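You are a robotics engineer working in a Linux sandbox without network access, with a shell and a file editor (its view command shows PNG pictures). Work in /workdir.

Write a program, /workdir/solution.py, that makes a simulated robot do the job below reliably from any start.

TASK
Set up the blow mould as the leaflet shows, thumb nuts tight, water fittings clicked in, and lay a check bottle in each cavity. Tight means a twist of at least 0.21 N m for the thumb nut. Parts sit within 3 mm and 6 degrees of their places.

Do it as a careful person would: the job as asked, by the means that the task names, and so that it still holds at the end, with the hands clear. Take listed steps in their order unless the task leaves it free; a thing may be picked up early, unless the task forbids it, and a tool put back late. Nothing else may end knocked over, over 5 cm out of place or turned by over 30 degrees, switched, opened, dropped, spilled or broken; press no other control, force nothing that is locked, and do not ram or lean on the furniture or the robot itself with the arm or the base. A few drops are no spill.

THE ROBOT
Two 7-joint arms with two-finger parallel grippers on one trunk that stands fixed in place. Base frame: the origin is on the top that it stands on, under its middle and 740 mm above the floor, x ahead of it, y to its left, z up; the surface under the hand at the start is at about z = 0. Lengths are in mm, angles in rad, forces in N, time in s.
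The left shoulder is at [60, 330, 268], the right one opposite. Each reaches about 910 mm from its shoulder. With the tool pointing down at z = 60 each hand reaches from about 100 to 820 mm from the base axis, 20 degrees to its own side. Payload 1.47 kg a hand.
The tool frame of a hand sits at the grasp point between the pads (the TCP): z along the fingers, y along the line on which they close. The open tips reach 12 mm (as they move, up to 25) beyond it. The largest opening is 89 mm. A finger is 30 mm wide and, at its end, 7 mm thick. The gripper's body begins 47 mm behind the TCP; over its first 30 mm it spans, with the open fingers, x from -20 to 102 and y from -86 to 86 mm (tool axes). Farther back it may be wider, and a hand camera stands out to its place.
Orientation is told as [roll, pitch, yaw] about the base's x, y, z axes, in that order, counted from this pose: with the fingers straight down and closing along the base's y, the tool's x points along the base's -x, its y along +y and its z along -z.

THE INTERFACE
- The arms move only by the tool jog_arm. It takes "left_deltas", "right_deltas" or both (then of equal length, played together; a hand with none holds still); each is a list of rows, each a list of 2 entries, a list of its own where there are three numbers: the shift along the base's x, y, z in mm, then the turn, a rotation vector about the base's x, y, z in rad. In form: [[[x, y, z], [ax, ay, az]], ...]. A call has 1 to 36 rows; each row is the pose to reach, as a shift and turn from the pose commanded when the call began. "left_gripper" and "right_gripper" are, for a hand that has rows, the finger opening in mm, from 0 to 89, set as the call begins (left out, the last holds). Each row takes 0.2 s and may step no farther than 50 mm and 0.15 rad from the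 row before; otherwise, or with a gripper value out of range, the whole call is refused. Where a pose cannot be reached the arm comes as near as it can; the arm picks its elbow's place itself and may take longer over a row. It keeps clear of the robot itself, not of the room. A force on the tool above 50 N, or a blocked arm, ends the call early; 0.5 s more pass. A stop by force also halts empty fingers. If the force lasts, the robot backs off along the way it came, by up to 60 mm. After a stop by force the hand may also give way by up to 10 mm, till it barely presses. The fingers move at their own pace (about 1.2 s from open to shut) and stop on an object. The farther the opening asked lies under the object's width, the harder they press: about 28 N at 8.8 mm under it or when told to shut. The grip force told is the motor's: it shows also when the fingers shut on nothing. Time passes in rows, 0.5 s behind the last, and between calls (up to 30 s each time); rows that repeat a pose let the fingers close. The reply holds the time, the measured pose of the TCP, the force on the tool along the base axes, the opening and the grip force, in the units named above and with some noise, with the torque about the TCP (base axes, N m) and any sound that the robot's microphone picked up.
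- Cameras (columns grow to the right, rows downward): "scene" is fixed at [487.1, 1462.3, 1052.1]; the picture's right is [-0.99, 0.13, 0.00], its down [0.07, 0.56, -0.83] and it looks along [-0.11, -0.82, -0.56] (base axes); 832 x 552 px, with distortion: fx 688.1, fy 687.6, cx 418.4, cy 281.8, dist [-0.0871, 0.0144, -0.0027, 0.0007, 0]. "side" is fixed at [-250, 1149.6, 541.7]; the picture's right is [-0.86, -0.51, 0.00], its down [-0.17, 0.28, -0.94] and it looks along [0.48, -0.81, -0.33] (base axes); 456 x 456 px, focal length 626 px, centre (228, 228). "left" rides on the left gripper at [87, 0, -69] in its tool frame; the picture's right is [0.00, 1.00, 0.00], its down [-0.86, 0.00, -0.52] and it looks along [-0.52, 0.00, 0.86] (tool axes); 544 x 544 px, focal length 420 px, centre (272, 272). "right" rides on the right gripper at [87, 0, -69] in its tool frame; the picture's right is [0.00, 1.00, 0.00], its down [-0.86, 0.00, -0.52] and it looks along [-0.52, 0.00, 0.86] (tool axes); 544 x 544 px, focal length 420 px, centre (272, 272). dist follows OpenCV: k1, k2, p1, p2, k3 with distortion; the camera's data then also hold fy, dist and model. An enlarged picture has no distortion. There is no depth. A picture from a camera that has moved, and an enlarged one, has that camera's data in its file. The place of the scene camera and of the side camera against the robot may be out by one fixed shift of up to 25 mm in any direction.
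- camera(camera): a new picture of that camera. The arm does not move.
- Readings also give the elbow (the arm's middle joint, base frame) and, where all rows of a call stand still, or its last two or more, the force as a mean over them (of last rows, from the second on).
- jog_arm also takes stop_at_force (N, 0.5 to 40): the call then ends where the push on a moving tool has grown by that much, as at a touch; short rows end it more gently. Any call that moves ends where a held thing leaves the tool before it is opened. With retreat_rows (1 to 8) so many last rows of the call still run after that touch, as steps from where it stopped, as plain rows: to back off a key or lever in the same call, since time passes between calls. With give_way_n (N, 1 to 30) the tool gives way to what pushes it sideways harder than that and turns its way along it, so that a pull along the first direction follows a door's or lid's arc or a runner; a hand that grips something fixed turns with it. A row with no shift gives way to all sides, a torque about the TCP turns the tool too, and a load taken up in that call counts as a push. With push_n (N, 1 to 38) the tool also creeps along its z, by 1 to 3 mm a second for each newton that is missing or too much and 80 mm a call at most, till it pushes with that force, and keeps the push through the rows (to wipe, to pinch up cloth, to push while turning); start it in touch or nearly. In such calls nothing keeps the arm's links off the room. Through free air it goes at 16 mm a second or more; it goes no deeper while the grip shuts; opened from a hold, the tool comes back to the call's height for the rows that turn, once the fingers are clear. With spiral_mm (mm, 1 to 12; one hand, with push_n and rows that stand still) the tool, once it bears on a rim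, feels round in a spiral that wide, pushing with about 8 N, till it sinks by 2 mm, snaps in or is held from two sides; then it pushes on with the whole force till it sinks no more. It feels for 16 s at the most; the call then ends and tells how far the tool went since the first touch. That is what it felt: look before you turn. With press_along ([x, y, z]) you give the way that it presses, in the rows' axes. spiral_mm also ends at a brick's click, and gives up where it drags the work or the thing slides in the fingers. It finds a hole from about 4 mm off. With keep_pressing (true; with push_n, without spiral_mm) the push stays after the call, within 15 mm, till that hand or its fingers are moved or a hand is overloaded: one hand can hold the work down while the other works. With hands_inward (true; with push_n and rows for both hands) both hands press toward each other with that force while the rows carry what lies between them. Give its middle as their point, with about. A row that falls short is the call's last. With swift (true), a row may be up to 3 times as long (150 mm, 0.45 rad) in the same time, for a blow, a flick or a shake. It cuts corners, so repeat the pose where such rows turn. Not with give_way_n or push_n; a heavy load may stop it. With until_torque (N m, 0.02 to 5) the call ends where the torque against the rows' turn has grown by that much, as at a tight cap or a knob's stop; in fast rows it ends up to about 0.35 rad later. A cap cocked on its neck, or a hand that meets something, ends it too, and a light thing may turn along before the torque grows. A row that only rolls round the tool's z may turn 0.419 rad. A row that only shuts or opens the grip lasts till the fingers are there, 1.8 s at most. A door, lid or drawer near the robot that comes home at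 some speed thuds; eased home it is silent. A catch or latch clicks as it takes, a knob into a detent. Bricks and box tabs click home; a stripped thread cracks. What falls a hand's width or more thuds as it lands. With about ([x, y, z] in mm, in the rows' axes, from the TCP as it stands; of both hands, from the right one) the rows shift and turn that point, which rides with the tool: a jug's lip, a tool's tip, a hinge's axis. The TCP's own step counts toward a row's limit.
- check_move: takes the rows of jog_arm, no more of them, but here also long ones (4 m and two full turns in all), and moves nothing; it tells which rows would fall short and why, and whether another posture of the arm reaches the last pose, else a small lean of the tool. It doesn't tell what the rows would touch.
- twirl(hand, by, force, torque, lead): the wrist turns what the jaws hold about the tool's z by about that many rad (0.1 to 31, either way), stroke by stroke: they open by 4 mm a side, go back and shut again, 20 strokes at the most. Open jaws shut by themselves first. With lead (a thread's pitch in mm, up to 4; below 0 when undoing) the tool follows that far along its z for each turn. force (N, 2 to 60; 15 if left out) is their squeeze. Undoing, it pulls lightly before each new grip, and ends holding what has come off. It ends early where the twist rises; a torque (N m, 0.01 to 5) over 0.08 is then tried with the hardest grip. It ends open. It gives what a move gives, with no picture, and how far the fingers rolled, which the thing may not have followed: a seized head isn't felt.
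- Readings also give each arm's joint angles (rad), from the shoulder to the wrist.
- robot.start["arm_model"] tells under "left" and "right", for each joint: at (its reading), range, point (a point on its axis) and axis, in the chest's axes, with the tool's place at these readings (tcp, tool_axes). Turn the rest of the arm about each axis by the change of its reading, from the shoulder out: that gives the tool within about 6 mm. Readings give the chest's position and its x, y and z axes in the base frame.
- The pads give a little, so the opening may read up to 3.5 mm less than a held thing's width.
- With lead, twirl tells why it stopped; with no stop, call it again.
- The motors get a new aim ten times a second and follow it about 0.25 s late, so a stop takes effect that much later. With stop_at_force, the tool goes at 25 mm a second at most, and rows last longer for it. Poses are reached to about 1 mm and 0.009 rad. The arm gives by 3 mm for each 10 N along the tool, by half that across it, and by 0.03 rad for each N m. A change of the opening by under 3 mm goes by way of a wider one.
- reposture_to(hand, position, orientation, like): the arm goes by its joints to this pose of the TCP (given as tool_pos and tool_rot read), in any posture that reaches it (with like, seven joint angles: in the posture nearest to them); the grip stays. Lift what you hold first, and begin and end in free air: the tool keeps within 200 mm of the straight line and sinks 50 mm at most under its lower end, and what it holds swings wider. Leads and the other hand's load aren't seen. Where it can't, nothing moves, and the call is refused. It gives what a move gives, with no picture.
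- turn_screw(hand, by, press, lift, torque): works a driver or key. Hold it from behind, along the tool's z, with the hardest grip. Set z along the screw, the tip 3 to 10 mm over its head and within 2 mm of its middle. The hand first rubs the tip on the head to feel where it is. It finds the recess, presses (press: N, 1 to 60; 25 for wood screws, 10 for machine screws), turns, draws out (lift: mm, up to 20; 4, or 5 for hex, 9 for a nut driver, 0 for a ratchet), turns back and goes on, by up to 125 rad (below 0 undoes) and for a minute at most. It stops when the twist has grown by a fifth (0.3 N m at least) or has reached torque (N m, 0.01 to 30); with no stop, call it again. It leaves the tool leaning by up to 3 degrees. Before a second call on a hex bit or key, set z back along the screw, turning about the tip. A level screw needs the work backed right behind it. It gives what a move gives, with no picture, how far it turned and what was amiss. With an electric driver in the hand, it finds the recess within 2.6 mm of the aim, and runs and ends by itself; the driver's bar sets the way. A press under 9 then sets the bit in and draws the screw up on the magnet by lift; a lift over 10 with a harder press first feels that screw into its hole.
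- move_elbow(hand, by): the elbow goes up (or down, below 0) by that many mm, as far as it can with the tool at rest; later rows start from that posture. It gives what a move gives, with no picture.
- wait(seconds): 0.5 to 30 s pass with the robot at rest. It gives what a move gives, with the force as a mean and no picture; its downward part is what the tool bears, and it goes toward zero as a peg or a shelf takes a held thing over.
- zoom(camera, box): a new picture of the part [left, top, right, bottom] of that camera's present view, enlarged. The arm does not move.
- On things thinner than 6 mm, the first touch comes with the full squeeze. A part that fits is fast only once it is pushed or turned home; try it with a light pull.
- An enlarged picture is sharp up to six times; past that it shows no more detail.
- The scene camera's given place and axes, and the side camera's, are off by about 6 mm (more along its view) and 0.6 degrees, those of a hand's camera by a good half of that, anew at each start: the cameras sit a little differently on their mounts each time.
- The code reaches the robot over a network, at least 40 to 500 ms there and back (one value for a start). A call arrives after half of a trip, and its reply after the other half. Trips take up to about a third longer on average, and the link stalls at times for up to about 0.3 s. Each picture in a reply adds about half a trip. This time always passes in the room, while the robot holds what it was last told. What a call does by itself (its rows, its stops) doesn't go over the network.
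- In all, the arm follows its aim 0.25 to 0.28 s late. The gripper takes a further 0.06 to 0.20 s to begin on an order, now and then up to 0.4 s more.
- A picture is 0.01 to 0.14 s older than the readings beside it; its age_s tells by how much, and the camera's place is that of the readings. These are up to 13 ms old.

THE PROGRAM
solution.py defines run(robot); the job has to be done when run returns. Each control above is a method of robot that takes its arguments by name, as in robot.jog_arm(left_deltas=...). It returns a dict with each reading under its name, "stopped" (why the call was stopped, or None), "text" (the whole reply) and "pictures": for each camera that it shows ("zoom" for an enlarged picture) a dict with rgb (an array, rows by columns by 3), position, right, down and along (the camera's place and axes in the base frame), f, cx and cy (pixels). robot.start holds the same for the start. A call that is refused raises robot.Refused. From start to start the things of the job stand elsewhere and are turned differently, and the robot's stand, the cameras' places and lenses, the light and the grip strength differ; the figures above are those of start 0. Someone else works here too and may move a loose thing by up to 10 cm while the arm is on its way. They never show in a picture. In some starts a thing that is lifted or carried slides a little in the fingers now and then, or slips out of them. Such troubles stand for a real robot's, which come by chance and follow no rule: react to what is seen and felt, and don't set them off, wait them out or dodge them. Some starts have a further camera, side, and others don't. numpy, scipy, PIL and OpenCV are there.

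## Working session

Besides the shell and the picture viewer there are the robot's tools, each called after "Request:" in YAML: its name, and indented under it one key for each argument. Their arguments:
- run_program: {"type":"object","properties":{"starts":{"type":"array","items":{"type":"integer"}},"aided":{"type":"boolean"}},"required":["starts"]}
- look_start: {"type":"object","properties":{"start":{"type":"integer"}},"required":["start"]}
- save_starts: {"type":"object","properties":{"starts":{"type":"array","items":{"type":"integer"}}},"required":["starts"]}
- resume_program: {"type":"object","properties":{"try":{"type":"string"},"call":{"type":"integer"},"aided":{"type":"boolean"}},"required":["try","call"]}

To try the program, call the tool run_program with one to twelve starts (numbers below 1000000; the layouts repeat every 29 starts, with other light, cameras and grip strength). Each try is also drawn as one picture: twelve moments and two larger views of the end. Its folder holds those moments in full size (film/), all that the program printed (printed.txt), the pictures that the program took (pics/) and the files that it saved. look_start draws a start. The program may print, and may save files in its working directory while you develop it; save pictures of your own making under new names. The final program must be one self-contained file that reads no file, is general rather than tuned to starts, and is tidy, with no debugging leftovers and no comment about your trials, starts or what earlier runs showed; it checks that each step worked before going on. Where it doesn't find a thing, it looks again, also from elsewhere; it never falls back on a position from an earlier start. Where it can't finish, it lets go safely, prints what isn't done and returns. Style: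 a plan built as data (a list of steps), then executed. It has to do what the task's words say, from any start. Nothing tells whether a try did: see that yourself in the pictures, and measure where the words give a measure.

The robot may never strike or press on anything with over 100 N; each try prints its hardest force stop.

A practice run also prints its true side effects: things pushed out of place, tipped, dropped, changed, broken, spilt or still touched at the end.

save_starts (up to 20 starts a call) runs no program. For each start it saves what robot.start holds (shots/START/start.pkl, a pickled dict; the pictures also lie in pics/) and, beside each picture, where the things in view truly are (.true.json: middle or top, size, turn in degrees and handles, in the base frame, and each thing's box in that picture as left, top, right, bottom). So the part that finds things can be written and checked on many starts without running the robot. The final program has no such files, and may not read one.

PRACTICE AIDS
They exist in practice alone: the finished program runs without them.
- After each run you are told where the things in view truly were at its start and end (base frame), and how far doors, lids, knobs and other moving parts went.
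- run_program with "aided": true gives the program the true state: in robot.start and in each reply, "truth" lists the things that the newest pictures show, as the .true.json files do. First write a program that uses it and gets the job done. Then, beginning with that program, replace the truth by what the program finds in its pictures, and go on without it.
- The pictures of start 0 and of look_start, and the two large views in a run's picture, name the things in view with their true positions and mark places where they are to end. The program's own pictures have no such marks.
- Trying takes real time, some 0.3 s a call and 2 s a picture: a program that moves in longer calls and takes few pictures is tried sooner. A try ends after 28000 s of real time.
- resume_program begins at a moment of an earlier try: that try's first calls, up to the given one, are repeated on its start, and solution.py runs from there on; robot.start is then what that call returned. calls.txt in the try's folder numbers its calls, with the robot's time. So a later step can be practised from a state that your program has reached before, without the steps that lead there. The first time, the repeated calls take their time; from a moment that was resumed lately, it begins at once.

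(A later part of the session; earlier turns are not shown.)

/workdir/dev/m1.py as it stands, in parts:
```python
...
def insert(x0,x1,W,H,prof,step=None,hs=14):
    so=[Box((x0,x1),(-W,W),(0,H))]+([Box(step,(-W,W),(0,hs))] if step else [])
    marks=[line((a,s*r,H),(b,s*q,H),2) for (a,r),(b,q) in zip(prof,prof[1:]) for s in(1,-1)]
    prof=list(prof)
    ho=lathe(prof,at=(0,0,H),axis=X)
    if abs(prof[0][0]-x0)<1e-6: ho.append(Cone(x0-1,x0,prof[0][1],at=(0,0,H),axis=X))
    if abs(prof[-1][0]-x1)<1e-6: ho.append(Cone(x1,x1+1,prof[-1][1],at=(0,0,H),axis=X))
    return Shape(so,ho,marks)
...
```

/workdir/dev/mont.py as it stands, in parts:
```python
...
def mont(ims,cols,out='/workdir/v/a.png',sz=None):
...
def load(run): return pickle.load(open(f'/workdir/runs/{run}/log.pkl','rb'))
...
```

View /workdir/v/a.png

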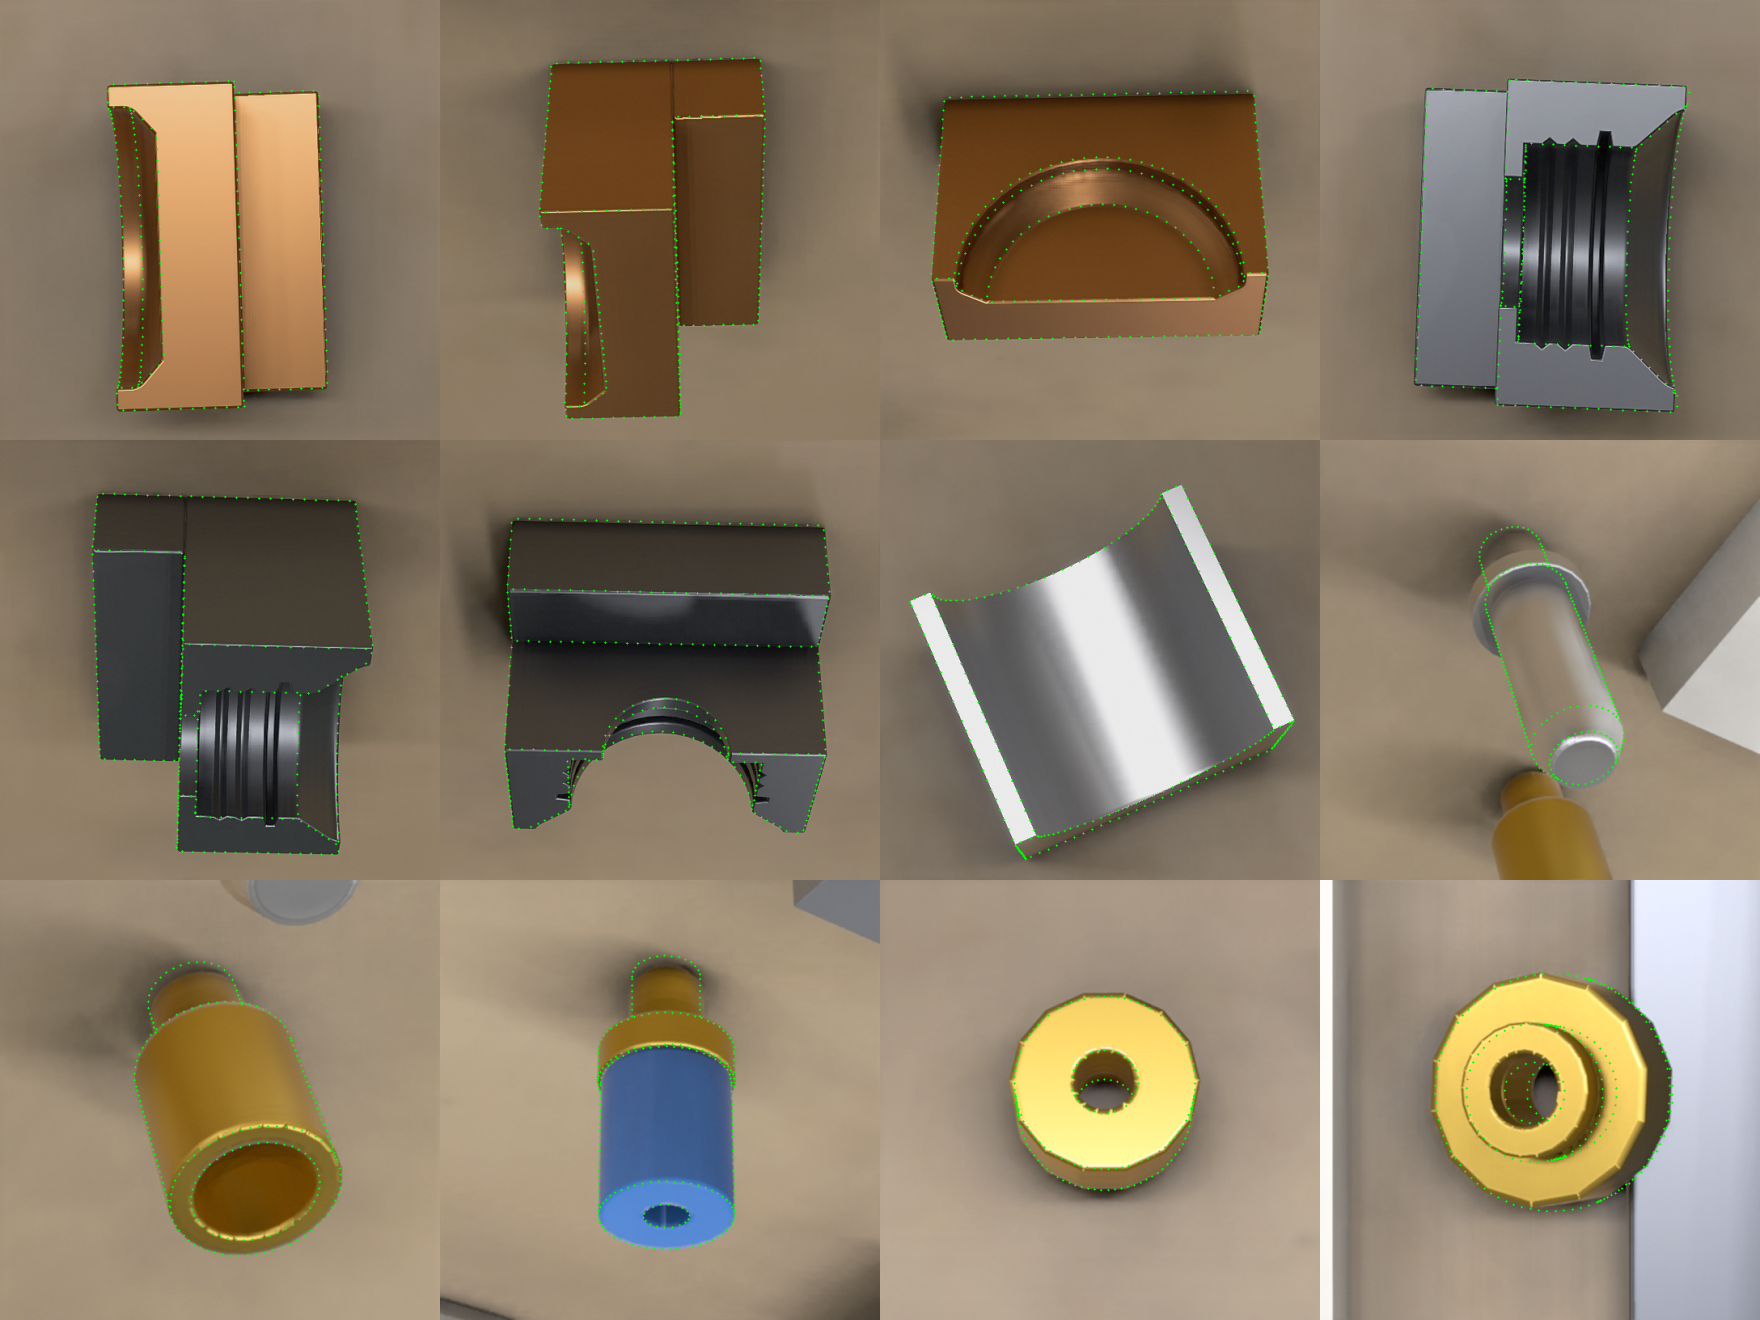

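```bash
cd /workdir; ls; ls dev dev/src; wc -l dev/*.py dev/src/*
```

```text
dev
pics
runs
shots
solution.py
start0
v
dev:
ba.py
base.py
kin.py
m1.py
measure.py
mont.py
ortho.py
src
truth.py

dev/src:
10_geometry.py
30_fit.py
   66 dev/ba.py
   55 dev/base.py
   18 dev/kin.py
   27 dev/m1.py
   33 dev/measure.py
   14 dev/mont.py
    9 dev/ortho.py
   13 dev/truth.py
  210 dev/src/10_geometry.py
  128 dev/src/30_fit.py
  573 total
```

```bash
cd /workdir; cat dev/src/10_geometry.py dev/src/30_fit.py
```

```text
"""Set up the blow mould as its leaflet shows. Lengths in mm, angles in rad, forces in N.

The hand cameras are calibrated on the mould. Every thing is then found by fitting the edges of
its model to pictures, and the same models keep the hands clear of the room. PLAN, at the end,
lists the steps.
"""
import itertools
from collections import namedtuple
from dataclasses import dataclass

import cv2
import numpy as np
from numpy.lib.stride_tricks import sliding_window_view
from numpy.linalg import inv, norm
from scipy.spatial.transform import Rotation

X, Y, Z = np.eye(3)
HANDS = ("left", "right")


class Trouble(Exception):
    """Something did not go as it should."""


# ---------------------------------------------------------------- poses

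def turn(rotvec):
    return Rotation.from_rotvec(rotvec).as_matrix()


def rotvec(matrix):
    return Rotation.from_matrix(matrix).as_rotvec()


def frame(origin=(0, 0, 0), axes=np.eye(3)):
    pose = np.eye(4)
    pose[:3, :3], pose[:3, 3] = axes, origin
    return pose


def apply(pose, points):
    return np.asarray(points, float) @ pose[:3, :3].T + pose[:3, 3]


def shifted(pose, by):
    return frame(pose[:3, 3] + by, pose[:3, :3])


def turned(pose, by, about):
    spin = turn(by)
    return frame(about + spin @ (pose[:3, 3] - about), spin @ pose[:3, :3])


def unit(v):
    return v / np.maximum(norm(v, axis=-1, keepdims=True), 1e-9)


def angle(a, b):
    return float(np.arccos(np.clip(unit(a) @ unit(b), -1, 1)))


def swing(a, b):
    """The shortest rotation vector that takes direction a to direction b."""
    axis = np.cross(a, b)
    if norm(axis) < 1e-9:
        axis = np.cross(a, X if abs(a[0]) < 0.9 else Y)
    return unit(axis) * angle(a, b)


def yaw_of(pose):
    return float(np.arctan2(pose[1, 0], pose[0, 0]))


def grid(xs, ys, zs):
    return np.stack(np.meshgrid(xs, ys, zs, indexing="ij"), -1).reshape(-1, 3).astype(float)


def steps(low, high, pitch):
    return np.linspace(low, high, int(np.ceil((high - low) / pitch)) + 1)


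def circle(count):
    return (np.arange(count) + 0.5) * 2 * np.pi / count


# ---------------------------------------------------------------- shapes

def line(a, b, pitch):
    """Points along a straight edge, each followed by its direction."""
    a, b = np.asarray(a, float), np.asarray(b, float)
    count = max(1, round(norm(b - a) / pitch))
    points = a + np.outer((np.arange(count) + 0.5) / count, b - a)
    return np.hstack([points, np.tile(unit(b - a), (count, 1))])


def ring(centre, radius, pitch, u=X, v=Y):
    t = circle(max(12, round(2 * np.pi * radius / pitch)))[:, None]
    return np.hstack([centre + radius * (np.cos(t) * u + np.sin(t) * v), np.cos(t) * v - np.sin(t) * u])


class Box:
    def __init__(self, xs, ys, zs):
        self.low, self.high = np.sort([xs, ys, zs]).T.astype(float)
        self.corners = grid(xs, ys, zs)

    def distance(self, points):
        over = np.maximum(self.low - points, points - self.high)
        a, b, c = over[..., 0], over[..., 1], over[..., 2]
        outside = np.sqrt(np.maximum(a, 0) ** 2 + np.maximum(b, 0) ** 2 + np.maximum(c, 0) ** 2)
        return outside + np.minimum(np.maximum(np.maximum(a, b), c), 0)

    def edges(self, pitch):
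        return [line(a, b, pitch) for a, b in itertools.combinations(self.corners, 2) if (a != b).sum() == 1]

    def limbs(self, eye, pitch):
        return []

    def skin(self, pitch):
        points = grid(*(steps(a, b, pitch) for a, b in zip(self.low, self.high)))
        return points[self.distance(points) > -1e-6]


class Cone:
    """A cylinder or truncated cone from height h0 (radius r0) to h1 (radius r1) along an axis."""

    def __init__(self, h0, h1, r0, r1=None, at=(0, 0, 0), axis=Z):
        self.h0, self.h1, self.r0, self.r1 = h0, h1, r0, r0 if r1 is None else r1
        self.at, self.axis, self.u, self.v = np.asarray(at, float), axis, np.roll(axis, 1), np.roll(axis, 2)
        self.ends = [(self.at + self.h0 * axis, self.r0), (self.at + self.h1 * axis, self.r1)]
        self.corners = np.vstack(self.edges(2.5))[:, :3]

    def distance(self, points):
        d = points - self.at
        h = d @ self.axis
        radial = np.hypot(d @ self.u, d @ self.v) - np.interp(h, (self.h0, self.h1), (self.r0, self.r1))
        axial = np.maximum(self.h0 - h, h - self.h1)
        return np.hypot(np.maximum(radial, 0), np.maximum(axial, 0)) + np.minimum(np.maximum(radial, axial), 0)

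    def edges(self, pitch):
        return [ring(centre, radius, pitch, self.u, self.v) for centre, radius in self.ends]

    def limbs(self, eye, pitch):
        """The two lines along which the mantle turns away from the eye."""
        d = eye - self.at
        radius = self.r0 + (self.r1 - self.r0) * (d @ self.axis - self.h0) / (self.h1 - self.h0)
        off_axis = np.hypot(d @ self.u, d @ self.v)
        if abs(radius) >= off_axis:
            return []
        middle, half = np.arctan2(d @ self.v, d @ self.u), np.arccos(radius / off_axis)
        ways = [np.cos(t) * self.u + np.sin(t) * self.v for t in (middle - half, middle + half)]
        return [line(*(centre + r * way for centre, r in self.ends), pitch) for way in ways]

    def skin(self, pitch):
        heights = steps(self.h0, self.h1, pitch)
        radii = np.interp(heights, (self.h0, self.h1), (self.r0, self.r1))
        return np.vstack([ring(self.at + h * self.axis, r, pitch, self.u, self.v)[:, :3]
                          for h, r in zip(heights, radii)])


def lathe(profile, **where):
    """Cones through the (height, radius) points of a profile."""
    return [Cone(h0, h1, r0, r1, **where) for (h0, r0), (h1, r1) in zip(profile, profile[1:]) if h1 > h0]


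class Shape:
    """Solids less hollows, with the edges that a camera can see of them."""

    def __init__(self, solids, hollows=(), marks=(), pitch=2.0):
        self.solids, self.hollows, self.pitch = solids, hollows, pitch
        self.corners = np.vstack([s.corners for s in solids])
        self.low, self.high = self.corners.min(0), self.corners.max(0)
        self.middle = (self.low + self.high) / 2
        self.radius = norm(self.corners - self.middle, axis=1).max()
        edges = np.vstack([e for piece in (*solids, *hollows) for e in piece.edges(pitch)])
        edges = edges[np.unique(edges[:, :3].round(2), axis=0, return_index=True)[1]]
        self.creases = np.vstack([edges[self.is_crease(edges)], *marks])
        self.skin = np.vstack([s.skin(max(3.0, 1.5 * pitch)) for s in solids])
        self.skin = self.skin[self.distance(self.skin) < 0.05]

    def distance(self, points):
        d = np.minimum.reduce([s.distance(points) for s in self.solids])
        for hollow in self.hollows:
            d = np.maximum(d, -hollow.distance(points))
        return d

    def is_crease(self, edges):
        u = unit(np.cross(edges[:, 3:], (0.31, 0.53, 0.79)))[:, None]
        v, t = np.cross(edges[:, None, 3:], u), circle(48)[:, None]
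        filled = (self.distance(edges[:, None, :3] + 0.15 * (np.cos(t) * u + np.sin(t) * v)) < 0).mean(1)
        return (abs(filled - 0.5) > 0.08) & (abs(filled - 0.5) < 0.45)

    def hides(self, points, eye):
        """Which points the shape hides from the eye, all in its own frame."""
        ways = unit(eye - points)
        nearest = ((self.middle - points) * ways).sum(1)
        near = norm(points + nearest[:, None] * ways - self.middle, axis=1) < self.radius + 0.1
        hidden = np.zeros(len(points), bool)
        active = np.flatnonzero(near)
        along = np.maximum(0.4, nearest - self.radius)
        while len(active):
            d = self.distance(points[active] + along[active, None] * ways[active])
            hidden[active] = d < -0.02
            along[active] += np.maximum(d, np.minimum(0.6 * along[active], 2.5))
            active = active[~hidden[active] & (along[active] < nearest[active] + self.radius)]
        return hidden

    def outline(self, eye):
        """The edge points, with their directions, that an eye in the shape's frame sees."""
        edges = np.vstack([self.creases, *(e for s in self.solids for e in s.limbs(eye, self.pitch))])
        return edges[~self.hides(edges[:, :3], eye)]
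# ---------------------------------------------------------------- pictures and edge fitting

class View:
    """A picture with the pose of its camera (axes: right, down, along) and what screens it."""

    def __init__(self, picture, correction=np.eye(4), screens=()):
        axes = np.column_stack([picture["right"], picture["down"], picture["along"]])
        self.given = frame(picture["position"], turn(rotvec(axes)))
        self.pose = self.given @ correction
        self.f, self.centre = picture["f"], np.array([picture["cx"], picture["cy"]]) - 0.5
        self.rgb, self.screens, self.blurred = picture["rgb"], list(screens), {}

    @property
    def eye(self):
        return self.pose[:3, 3]

    def local(self, points):
        return (points - self.eye) @ self.pose[:3, :3]

    def project(self, points):
        p = self.local(points)
        return self.centre + self.f * p[..., :2] / np.maximum(p[..., 2:], 1.0)

    def scale(self, point):
        """Pixels to a mm at that point."""
        return self.f / max(self.local(point)[2], 1.0)

    def ray(self, pixel):
        xy = (np.asarray(pixel, float) - self.centre) / self.f
        return unit(np.concatenate([xy, np.ones_like(xy[..., :1])], -1) @ self.pose[:3, :3].T)

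    def on_level(self, pixel, height):
        ray = self.ray(pixel)
        return self.eye + ray * (height - self.eye[2]) / np.minimum(ray[..., 2:], -1e-3)

    def holds(self, pixels, border=3):
        return ((pixels > border) & (pixels < np.array(self.rgb.shape[1::-1]) - 1 - border)).all(-1)

    def sees(self, points, others=()):
        seen = self.holds(self.project(points))
        for thing in (*self.screens, *others):
            back = inv(thing.pose)
            seen[seen] = ~thing.shape.hides(apply(back, points[seen]), apply(back, self.eye))
        return seen

    def tones(self, sigma):
        """The smoothed picture on a scale that lifts the contrast of dark faces."""
        sigma = 0.8 * 1.5 ** round(np.log(max(sigma, 0.8) / 0.8) / np.log(1.5))
        if sigma not in self.blurred:
            self.blurred[sigma] = cv2.GaussianBlur(np.sqrt(self.rgb.astype(np.float32) + 8) * 20, (0, 0), sigma)
        return self.blurred[sigma], sigma

    def visible_edges(self, shape, pose, others=()):
        edges = shape.outline(apply(inv(pose), self.eye))
        return edges[self.sees(apply(pose, edges[:, :3]), others)]

    def normals(self, edges, pose):
        points = apply(pose, edges[:, :3])
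        pixels = self.project(points)
        way = unit(self.project(points + 0.1 * edges[:, 3:] @ pose[:3, :3].T) - pixels)
        return points, pixels, way[:, ::-1] * (1, -1)

    def find_edges(self, pixels, normals, reach):
        """Offset (pixels) and strength (0 to 1) of the likeliest edge across each model point."""
        image, sigma = self.tones(reach / 7)
        offsets = np.linspace(-reach, reach, 29)
        spots = pixels[:, None] + offsets[:, None] * normals[:, None]
        sideways = (normals[:, ::-1] * (1, -1))[:, None] * 1.5 * sigma
        profile = sum(cv2.remap(image, (spots + k * sideways).astype(np.float32), None, cv2.INTER_CUBIC,
                                borderMode=cv2.BORDER_REPLICATE) for k in (-1, 0, 1)) / 3
        pitch = offsets[1] - offsets[0]
        slope = norm(profile[:, 2:] - profile[:, :-2], axis=2) / (2 * pitch) * np.hypot(sigma, 1)
        before, here, after = slope[:, :-2], slope[:, 1:-1], slope[:, 2:]
        peaks = (here > before) & (here >= after)
        merit = peaks * here / (here + 8) * np.exp(-(offsets[2:-2] / reach) ** 2 * 1.5)
        best = np.arange(len(pixels)), merit.argmax(1)
        a, b, c = before[best], here[best], after[best]
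        offset = offsets[2:-2][best[1]] + pitch * np.clip(0.5 * (a - c) / (a - 2 * b + c - 1e-6), -1, 1)
        return offset, peaks[best] * b ** 2 / (b ** 2 + 9)

    def pulls(self, edges, pose, reach):
        """Each edge point, its gradient (mm across the edge for each mm of shift), its miss and weight."""
        points, pixels, normals = self.normals(edges, pose)
        p = self.local(points)
        scale = self.f / np.median(p[:, 2])
        reach_px = max(reach * scale, 3.0)
        offset, strength = self.find_edges(pixels, normals, reach_px)
        gradient = np.column_stack([normals, -(normals * p[:, :2]).sum(1) / p[:, 2]]) * self.f / p[:, 2:] / scale
        weight = strength / (1 + (offset / (0.25 * reach_px)) ** 2)
        return points, gradient @ self.pose[:3, :3].T, offset / scale, weight


ON_LEVEL = np.diag([9, 9, 0, 0, 0, 0.2])
ANYHOW = np.diag([9, 9, 9, 0.4, 0.4, 0.4])


def refine(shape, pose, views, freedom, others=(), reaches=(2.5, 1.6, 1.0, 0.6, 0.4)):
    """Pull a pose onto the pictures' edges. The columns of freedom are its likely shifts and turns."""
    moved = np.zeros(6)
    for reach in reaches:
        seen = [(view, view.visible_edges(shape, pose, others)) for view in views]
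        for _ in range(3):
            about = apply(pose, shape.middle)
            lhs, rhs = np.eye(6), -moved
            for view, edges in seen:
                if len(edges) > 5:
                    points, gradient, miss, weight = view.pulls(edges, pose, reach)
                    rows = np.hstack([gradient, np.cross(points - about, gradient)]) @ freedom
                    weight = weight / max(reach, 0.6) ** 2
                    lhs, rhs = lhs + rows.T @ (rows * weight[:, None]), rhs + rows.T @ (miss * weight)
            step = np.linalg.solve(lhs, rhs)
            moved += step
            step = freedom @ step
            pose = shifted(turned(pose, step[3:], about), step[:3])
    return pose


def agreement(shape, pose, views, others=(), within=0.35):
    """The share of the model's visible edges that the pictures show."""
    votes = [np.zeros(8)]
    for view in views:
        edges = view.visible_edges(shape, pose, others)
        if len(edges):
            _, pixels, normals = view.normals(edges, pose)
            slack = max(within * view.scale(apply(pose, shape.middle)), 0.9)
            offset, strength = view.find_edges(pixels, normals, 3.5 * slack)
            votes.append(strength * np.exp(-0.5 * (offset / slack) ** 2))
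    return float(np.concatenate(votes).mean())
```

```bash
cd /workdir; cat dev/base.py dev/kin.py dev/measure.py dev/m1.py dev/mont.py dev/ortho.py dev/truth.py; cat solution.py | tail -30; ls runs
```

```text
import numpy as np, os, time, pickle
from scipy.spatial.transform import Rotation as Rot
R0=np.diag([-1.,1,-1])
def rpy2R(rpy): return Rot.from_euler('xyz',rpy).as_matrix()@R0
def R2rpy(R): return Rot.from_matrix(R@R0).as_euler('xyz')
class Bot:
    def __init__(s,robot):
        s.r=robot; s.last=robot.start
    def pose(s,h): return np.array(s.last[h+'_tool_pos'],float),rpy2R(s.last[h+'_tool_rot'])
    def upd(s,r):
        if 'left_tool_pos' in r: s.last=r
        return r
    def move(s,h,p=None,rpy=None,R=None,grip=None,step=40,**kw):
        p0,Ra=s.pose(h)
        p=p0 if p is None else np.array(p,float)
        if R is None: R=Ra if rpy is None else rpy2R(rpy)
        rv=Rot.from_matrix(R@Ra.T).as_rotvec(); d=p-p0
        n=int(max(1,np.ceil(np.linalg.norm(d)/step),np.ceil(np.linalg.norm(rv)/0.14)))
        rows=[[list(d*i/n),list(rv*i/n)] for i in range(1,n+1)]
        if len(rows)<36 and not kw: rows.append(rows[-1])
        a={h+'_deltas':rows}
        if grip is not None: a[h+'_gripper']=grip
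        return s.upd(s.r.jog_arm(**a,**kw))
CAMP=np.array([87,0,-69.]); CAMA=np.array([-0.5185,0,0.8551])
def look_pose(target,dist,yaw,tilt):
    """tool pose so that the camera axis passes through target; tilt = angle of the camera axis from vertical (0.545 = tool straight down)"""
    R=rpy2R([0,0.545-tilt,yaw])
    c=np.array(target,float)-R@CAMA*dist
    return c-R@CAMP,R
LOG=[]
def snap(b,h,box=None,tag=''):
    r=b.r.camera(camera=h) if box is None else b.r.zoom(camera=h,box=box)
    p=dict(r['pictures'][h if box is None else 'zoom']); p['tool']=b.pose(h); p['hand']=h; p['truth']=r.get('truth'); p['tag']=tag; p['gap']=b.last[h+'_finger_gap']; p['q']=b.last[h+'_joint angles']
    LOG.append(p); return p
def dump(): pickle.dump(LOG,open('log.pkl','wb'))
def move2(b,goals,grip=None,step=45):
    rows={};n=1;D={}
    for h,(p,R) in goals.items():
        p0,Ra=b.pose(h); rv=Rot.from_matrix(R@Ra.T).as_rotvec(); d=np.array(p,float)-p0; D[h]=(d,rv)
        n=int(max(n,np.ceil(np.linalg.norm(d)/step),np.ceil(np.linalg.norm(rv)/0.14)))
    a={}
    for h,(d,rv) in D.items():
        a[h+'_deltas']=[[list(d*min(i,n)/n),list(rv*min(i,n)/n)] for i in range(1,n+2)]
        if grip is not None: a[h+'_gripper']=grip
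    return b.upd(b.r.jog_arm(**a))
def zoomat(b,h,X,half,tag=''):
    p,R=b.pose(h); c=p+R@CAMP; al=R@CAMA; rt=R[:,1]; dn=np.cross(al,rt); d=np.array(X,float)-c
    u=272+420*(d@rt)/(d@al); v=272+420*(d@dn)/(d@al); s=max(46,420*half/(d@al))
    u=np.clip(u,s,544-s);v=np.clip(v,s,544-s)
    return snap(b,h,[int(u-s),int(v-s),int(u-s)+int(2*s),int(v-s)+int(2*s)],tag)
def view(b,h,X,dist,yaw,tilt,half,tag):
    p,R=look_pose(X,dist,yaw,tilt); r=b.move(h,p,R=R)
    if np.linalg.norm(np.array(r[h+'_tool_pos'])-p)>5: print('short',tag,p.round(),r[h+'_tool_pos'])
    b.upd(b.r.wait(seconds=.5))
    return zoomat(b,h,X,half,tag)
class Kin:
    def __init__(s,start,h):
        m=start['arm_model'][h]; c=np.array(start['chest position']); s.q0=np.array(m['at']); s.rg=np.array(m['range'])
        s.pt=np.array(m['point'])+c; s.ax=np.array(m['axis']); s.ax/=np.linalg.norm(s.ax,axis=1,keepdims=True); s.tcp=np.array(m['tcp'])+c; s.R=np.array(m['tool_axes']).T
    def fk(s,q):
        R=np.eye(3);t=np.zeros(3);P=[];A=[]
        for i in range(7):
            P.append(R@s.pt[i]+t);A.append(R@s.ax[i])
            r=Rot.from_rotvec(A[-1]*(q[i]-s.q0[i])).as_matrix(); R=r@R; t=r@(t-P[-1])+P[-1]
        return R@s.tcp+t,R@s.R,np.array(P),np.array(A)
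    def ik(s,p,R,q,bias=None):
        q=np.array(q,float)
        for it in range(100):
            p1,R1,P,A=s.fk(q); e=np.r_[(p-p1)/300,Rot.from_matrix(R@R1.T).as_rotvec()]
            J=np.vstack([np.cross(A,p1-P).T/300,A.T]); Ji=J.T@np.linalg.inv(J@J.T+1e-3*np.eye(6)); dq=Ji@e
            if bias is not None and it<80: dq+=(np.eye(7)-Ji@J)@(np.array([0,0,-q[2],0,0,0,0]))*.3
            q+=dq*min(1,.3/abs(dq).max()); q=np.clip(q,s.rg[:,0]+.02,s.rg[:,1]-.02)
        return q,np.linalg.norm(e)
import sys; sys.path.insert(0,'/workdir/dev')
exec(open('/workdir/dev/src/10_geometry.py').read()); exec(open('/workdir/dev/src/30_fit.py').read())
from mont import *
CORR={'left':frame([-.64,-3.15,7.04],turn(np.array([1.24,.68,6.39])*1e-3)),'right':frame([-.79,1.54,0],turn(np.array([-.16,.39,-.19])*1e-3))}
def draw(view,shape,pose,im=None,col=(0,255,0),others=(),s=1):
    if im is None: im=cv2.resize((255*(view.rgb/255.)**.7).astype(np.uint8),None,fx=s,fy=s)
    e=view.visible_edges(shape,pose,others)
    for u in view.project(apply(pose,e[:,:3])): cv2.circle(im,tuple(((u+.5)*s-.5).round().astype(int).tolist()),1,col,-1)
    return im
def measure(build,par,poses,views,fixed=(),fz=ON_LEVEL,reaches=(2.5,1.5,1,.6,.4,.3)):
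    """views: list of (view, pose index)"""
    par=dict(par);keys=[k for k in par if k not in fixed];poses=list(poses)
    from scipy.spatial import cKDTree
    for reach in reaches:
      for it in range(2):
        sh=build(**par); alt=[build(**{**par,k:par[k]+.03}) for k in keys]
        n=len(keys)+6*len(poses); A=np.eye(n)*.3; B=np.zeros(n)
        for v,i in views:
            T=poses[i];e=v.visible_edges(sh,T); P,g,m,w=v.pulls(e,T,reach); J=np.zeros((len(e),n)); eye=apply(inv(T),v.eye)
            for j,a in enumerate(alt):
                e2=np.vstack([a.creases,*(x for s in a.solids for x in s.limbs(eye,a.pitch))])
                d,ix=cKDTree(e2[:,:3]).query(e[:,:3]); dd=(e2[ix,:3]-e[:,:3])*(d<.1)[:,None]
                J[:,j]=((dd@T[:3,:3].T)*g).sum(1)/.03
            J[:,len(keys)+6*i:len(keys)+6*i+6]=np.hstack([g,np.cross(P-T[:3,3],g)])@fz
            A+=J.T@(J*w[:,None]);B+=J.T@(m*w)
        x=np.linalg.solve(A,B)
        for j,k in enumerate(keys): par[k]+=x[j]
        for i in range(len(poses)):
            s=fz@x[len(keys)+6*i:][:6]; poses[i]=shifted(turned(poses[i],s[3:],poses[i][:3,3]),s[:3])
    sh=build(**par)
    print(build.__name__,{k:round(float(v),2) for k,v in par.items()},[(p[:3,3].round(1).tolist(),round(np.degrees(yaw_of(p)),1)) for p in poses],[round(agreement(sh,poses[i],[v]),2) for v,i in views])
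    return [draw(v,sh,poses[i]) for v,i in views]
def at(x,y,yaw=0,z=0): return frame((x,y,z),turn(Z*np.radians(yaw)))
exec(open('/workdir/dev/measure.py').read())
L=load('011_start0'); V=[View(p,CORR[p['hand']]) for p in L]
def insert(x0,x1,W,H,prof,step=None,hs=14):
    so=[Box((x0,x1),(-W,W),(0,H))]+([Box(step,(-W,W),(0,hs))] if step else [])
    marks=[line((a,s*r,H),(b,s*q,H),2) for (a,r),(b,q) in zip(prof,prof[1:]) for s in(1,-1)]
    prof=list(prof)
    ho=lathe(prof,at=(0,0,H),axis=X)
    if abs(prof[0][0]-x0)<1e-6: ho.append(Cone(x0-1,x0,prof[0][1],at=(0,0,H),axis=X))
    if abs(prof[-1][0]-x1)<1e-6: ho.append(Cone(x1,x1+1,prof[-1][1],at=(0,0,H),axis=X))
    return Shape(so,ho,marks)
def base(W,H,Lh,xs,hs,a,ra,b,R): return insert(xs,Lh,W,H,[(a,0),(a,ra),(b,R),(Lh,R)],(-Lh,xs),hs)
def neck(W,H,Lh,xs,hs,R,a,rn,b,rb): return insert(-Lh,xs,W,H,[(-Lh,R),(a,rn),(b,rn),(b,rb),(xs,rb)],(xs,Lh),hs)
def body(W,H,Lh,R): return insert(-Lh,Lh,W,H,[(-Lh,R),(Lh,R)])
ims=[]
ims+=measure(base,dict(W=28,H=38,Lh=19,xs=-3,hs=14,a=11,ra=19.5,b=15.5,R=24.3),[at(375,320,-89),at(265,438,183)],[(V[i],0) for i in range(4)]+[(V[8],1)])[:3]
ims+=measure(neck,dict(W=28,H=38,Lh=23.5,xs=7.5,hs=14,R=24,a=-14.5,rn=17.5,b=4.5,rb=11.5),[at(474,439,267)],[(V[i],0) for i in range(4,8)])[:3]
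ims+=measure(body,dict(W=28,H=38,Lh=25,R=24.3),[at(127,200,24)],[(V[9],0)],fixed=['H'])
def pin(rs,hs,rc,hc,r,ht,rt,H): return Shape(lathe([(0,rs),(hs,rs),(hs,rc),(hc,rc),(hc,r),(ht,r),(H,rt)]),pitch=1)
def bush(rs,hs,r,H,ri): return Shape(lathe([(0,rs),(hs,rs),(hs,r),(H,r)]),[Cone(15,H,ri),Cone(H,H+1,ri)],pitch=1)
def fitting(rs,hs,rc,hc,r,H,ri): return Shape(lathe([(0,rs),(hs,rs),(hs,rc),(hc,rc),(hc,r),(H,r)]),[Cone(20,H,ri),Cone(H,H+1,ri)],pitch=1)
def nut(rs,hs,r,H,ri): return Shape(lathe([(0,rs),(hs,rs),(hs,r),(H,r)]),[Cone(-1,0,ri),Cone(0,H,ri),Cone(H,H+1,ri)],pitch=1)
ims+=measure(pin,dict(rs=6,hs=12,rc=10,hc=15,r=7,ht=50,rt=5,H=55),[at(424,-398)],[(V[14],0),(V[15],0)],fixed=['H'])[1:]
ims+=measure(bush,dict(rs=6,hs=12,r=10,H=35,ri=7),[at(467,-364)],[(V[16],0),(V[17],0)])[1:]
ims+=measure(fitting,dict(rs=5,hs=12,rc=9,hc=17,r=8.3,H=36,ri=3),[at(467,-73)],[(V[18],0),(V[19],0)])[1:]
ims+=measure(nut,dict(rs=8,hs=5,r=13.8,H=14,ri=4.3),[at(133,-208)],[(V[25],0)],fixed=['H'])
ims+=measure(nut,dict(rs=8,hs=5,r=13.8,H=14,ri=4.3),[frame((292,-131,19),turn(X*(np.pi+.3)))],[(V[20],0)],fixed=['H','r'],fz=ANYHOW)
mont(ims,4,sz=440)
import cv2,numpy as np,pickle,sys
def mont(ims,cols,out='/workdir/v/a.png',sz=None):
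    ims=[np.ascontiguousarray(i) for i in ims]
    if sz: ims=[cv2.resize(i,sz if isinstance(sz,tuple) else (sz,sz),interpolation=cv2.INTER_AREA) for i in ims]
    H=max(i.shape[0] for i in ims);W=max(i.shape[1] for i in ims)
    rows=-(-len(ims)//cols); o=np.zeros((rows*H,cols*W,3),np.uint8)
    for k,i in enumerate(ims):
        if i.ndim==2: i=np.dstack([i]*3)
        o[k//cols*H:k//cols*H+i.shape[0],k%cols*W:k%cols*W+i.shape[1]]=i
    cv2.imwrite(out,o[:,:,::-1])
def load(run): return pickle.load(open(f'/workdir/runs/{run}/log.pkl','rb'))
if __name__=='__main__':
    L=load(sys.argv[1]); a,b,c=map(int,sys.argv[2:5]); sz=int(sys.argv[5]) if len(sys.argv)>5 else None
    mont([p['rgb'] for p in L[a:b]],c,sz=sz)
import numpy as np,cv2,glob,pickle,sys
sys.path.insert(0,'/workdir/dev')
from mont import *
def proj(p,X):
    d=np.asarray(X,float)-p['position']; z=d@p['along']
    return np.stack([p['cx']+p['f']*(d@p['right'])/z,p['cy']+p['f']*(d@p['down'])/z],-1)
def survey(l):
    f=[g for g in sorted(glob.glob(f'/workdir/runs/0??_start{l+29}/log.pkl'))][0]
    return pickle.load(open(f,'rb'))
import json,glob,pickle,sys
def truth(s):
    th=[]
    for f in sorted(glob.glob(f'/workdir/shots/{s}/pics/*.true.json')):
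        for t in json.load(open(f))['things']:
            if not any(t['name']==u['name'] and t.get('centre')==u.get('centre') for u in th): th.append(t)
    return th
if __name__=='__main__':
    for s in sys.argv[1:]:
        d=pickle.load(open(f'/workdir/shots/{s}/start.pkl','rb'))
        print('==',s,list(d['pictures']),d['left_tool_pos'],d['right_tool_pos'],d['chest position'],d['pictures']['scene']['position'])
        for t in sorted(truth(s),key=lambda t:t['name']):
            print('  ',{k:v for k,v in t.items() if k!='box'})
    def rep(h,p,rpy,q=None,quiet=False):
        p=np.array(p,float);q0=np.array(b.last[h+'_joint angles'])
        q,e=K[h].ik(p,rpy2R(rpy),q0 if q is None else q,1); t=b.last['t']
        try: r=b.upd(robot.reposture_to(hand=h,position=list(p),orientation=list(rpy),like=list(q)))
        except robot.Refused as x: print('refused',p,rpy,q,x); return False
        q1=np.array(r[h+'_joint angles'])
        if not quiet: print(h,'e%.3f'%e,'dt %.1f'%(r['t']-t),'dq',q1-q,'q',q1,'err',np.array(r[h+'_tool_pos'])-p,np.array(r[h+'_tool_rot'])-rpy,'fk',K[h].fk(q1)[0]-r[h+'_tool_pos'],r['stopped'])
        return True
    for h in K: print(h,K[h].fk(np.zeros(7)))
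    rep('left',[400,100,230],[0,0,0]); print(txt(b.last)[-400:])
    p,R=look_pose([400,100,290],480,1.5708,1.5708); rep('right',p,list(R2rpy(R)),[0.5,-.3,0,1.8,0,1.5,-2])
    for yaw in(0,1.5708):
        rep('left',[400,100,230],[0,0,yaw])
        for g in(89,60,30,0):
            b.move('left',grip=g); b.upd(robot.wait(seconds=1.5)); 
            p=zoomat(b,'right',[400,100,260],62 if g!=89 else 110,'g%d'%g); p['other']=b.pose('left');p['ogap']=b.last['left_finger_gap']
        p=zoomat(b,'right',[400,100,360],190,'all'); p['other']=b.pose('left')
    b.move('left',grip=89)
    rep('left',[400,330,300],[0,0,0]); rep('right',[400,-330,300],[0,0,0],[0,-.3,0,1.8,0,1.5,-2])
    snap(b,'left');snap(b,'right')
    # how near the own base
    for yaw in(0,-1.57,-3.14):
      for pitch in(0,0.5,0.9):
        R=Rot.from_rotvec([0,pitch,0]).as_matrix()@rpy2R([0,0,yaw])
        q,e=K['right'].ik(np.array([330.,-330,250]),R,[0,-.3,0,1.8,0,1.5,-2.5-yaw],1)
        if not rep('right',[330,-330,250],list(R2rpy(R)),q,True): continue
        for g in(89,30):
            b.move('right',grip=g);robot.wait(seconds=1)
            r=robot.check_move(right_deltas=[[[0,0,-205],[0,0,0]],[[-270,0,-205],[0,0,0]]]); print(yaw,pitch,g,q,r['text'][32:])
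    dump()
003_start3
004_start0
005_start0
006_start0
007_start3
007_start4
008_start29
008_start30
008_start31
008_start32
008_start33
008_start34
008_start35
008_start36
008_start37
008_start38
008_start39
008_start40
009_start41
009_start42
009_start43
009_start44
009_start45
009_start46
009_start47
009_start48
009_start49
010_start50
010_start51
010_start52
010_start53
010_start54
010_start55
010_start56
010_start57
011_start0
012_start0
```

View /workdir/start0/pics/000_scene.png

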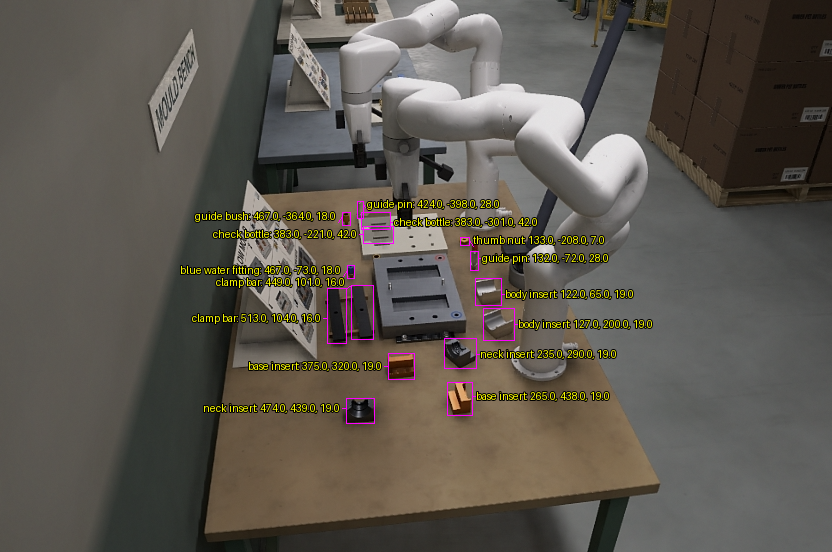

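```bash
cd /workdir; python - <<'E'
import sys; sys.path.insert(0,'dev')
from mont import *
L=load('011_start0')
mont([(255*(L[i]['rgb']/255.)**.7).astype(np.uint8) for i in (10,11,12,13,15,21,22,23,24,25,20,14)],4,sz=450)
E
```

```text
(no output)
```

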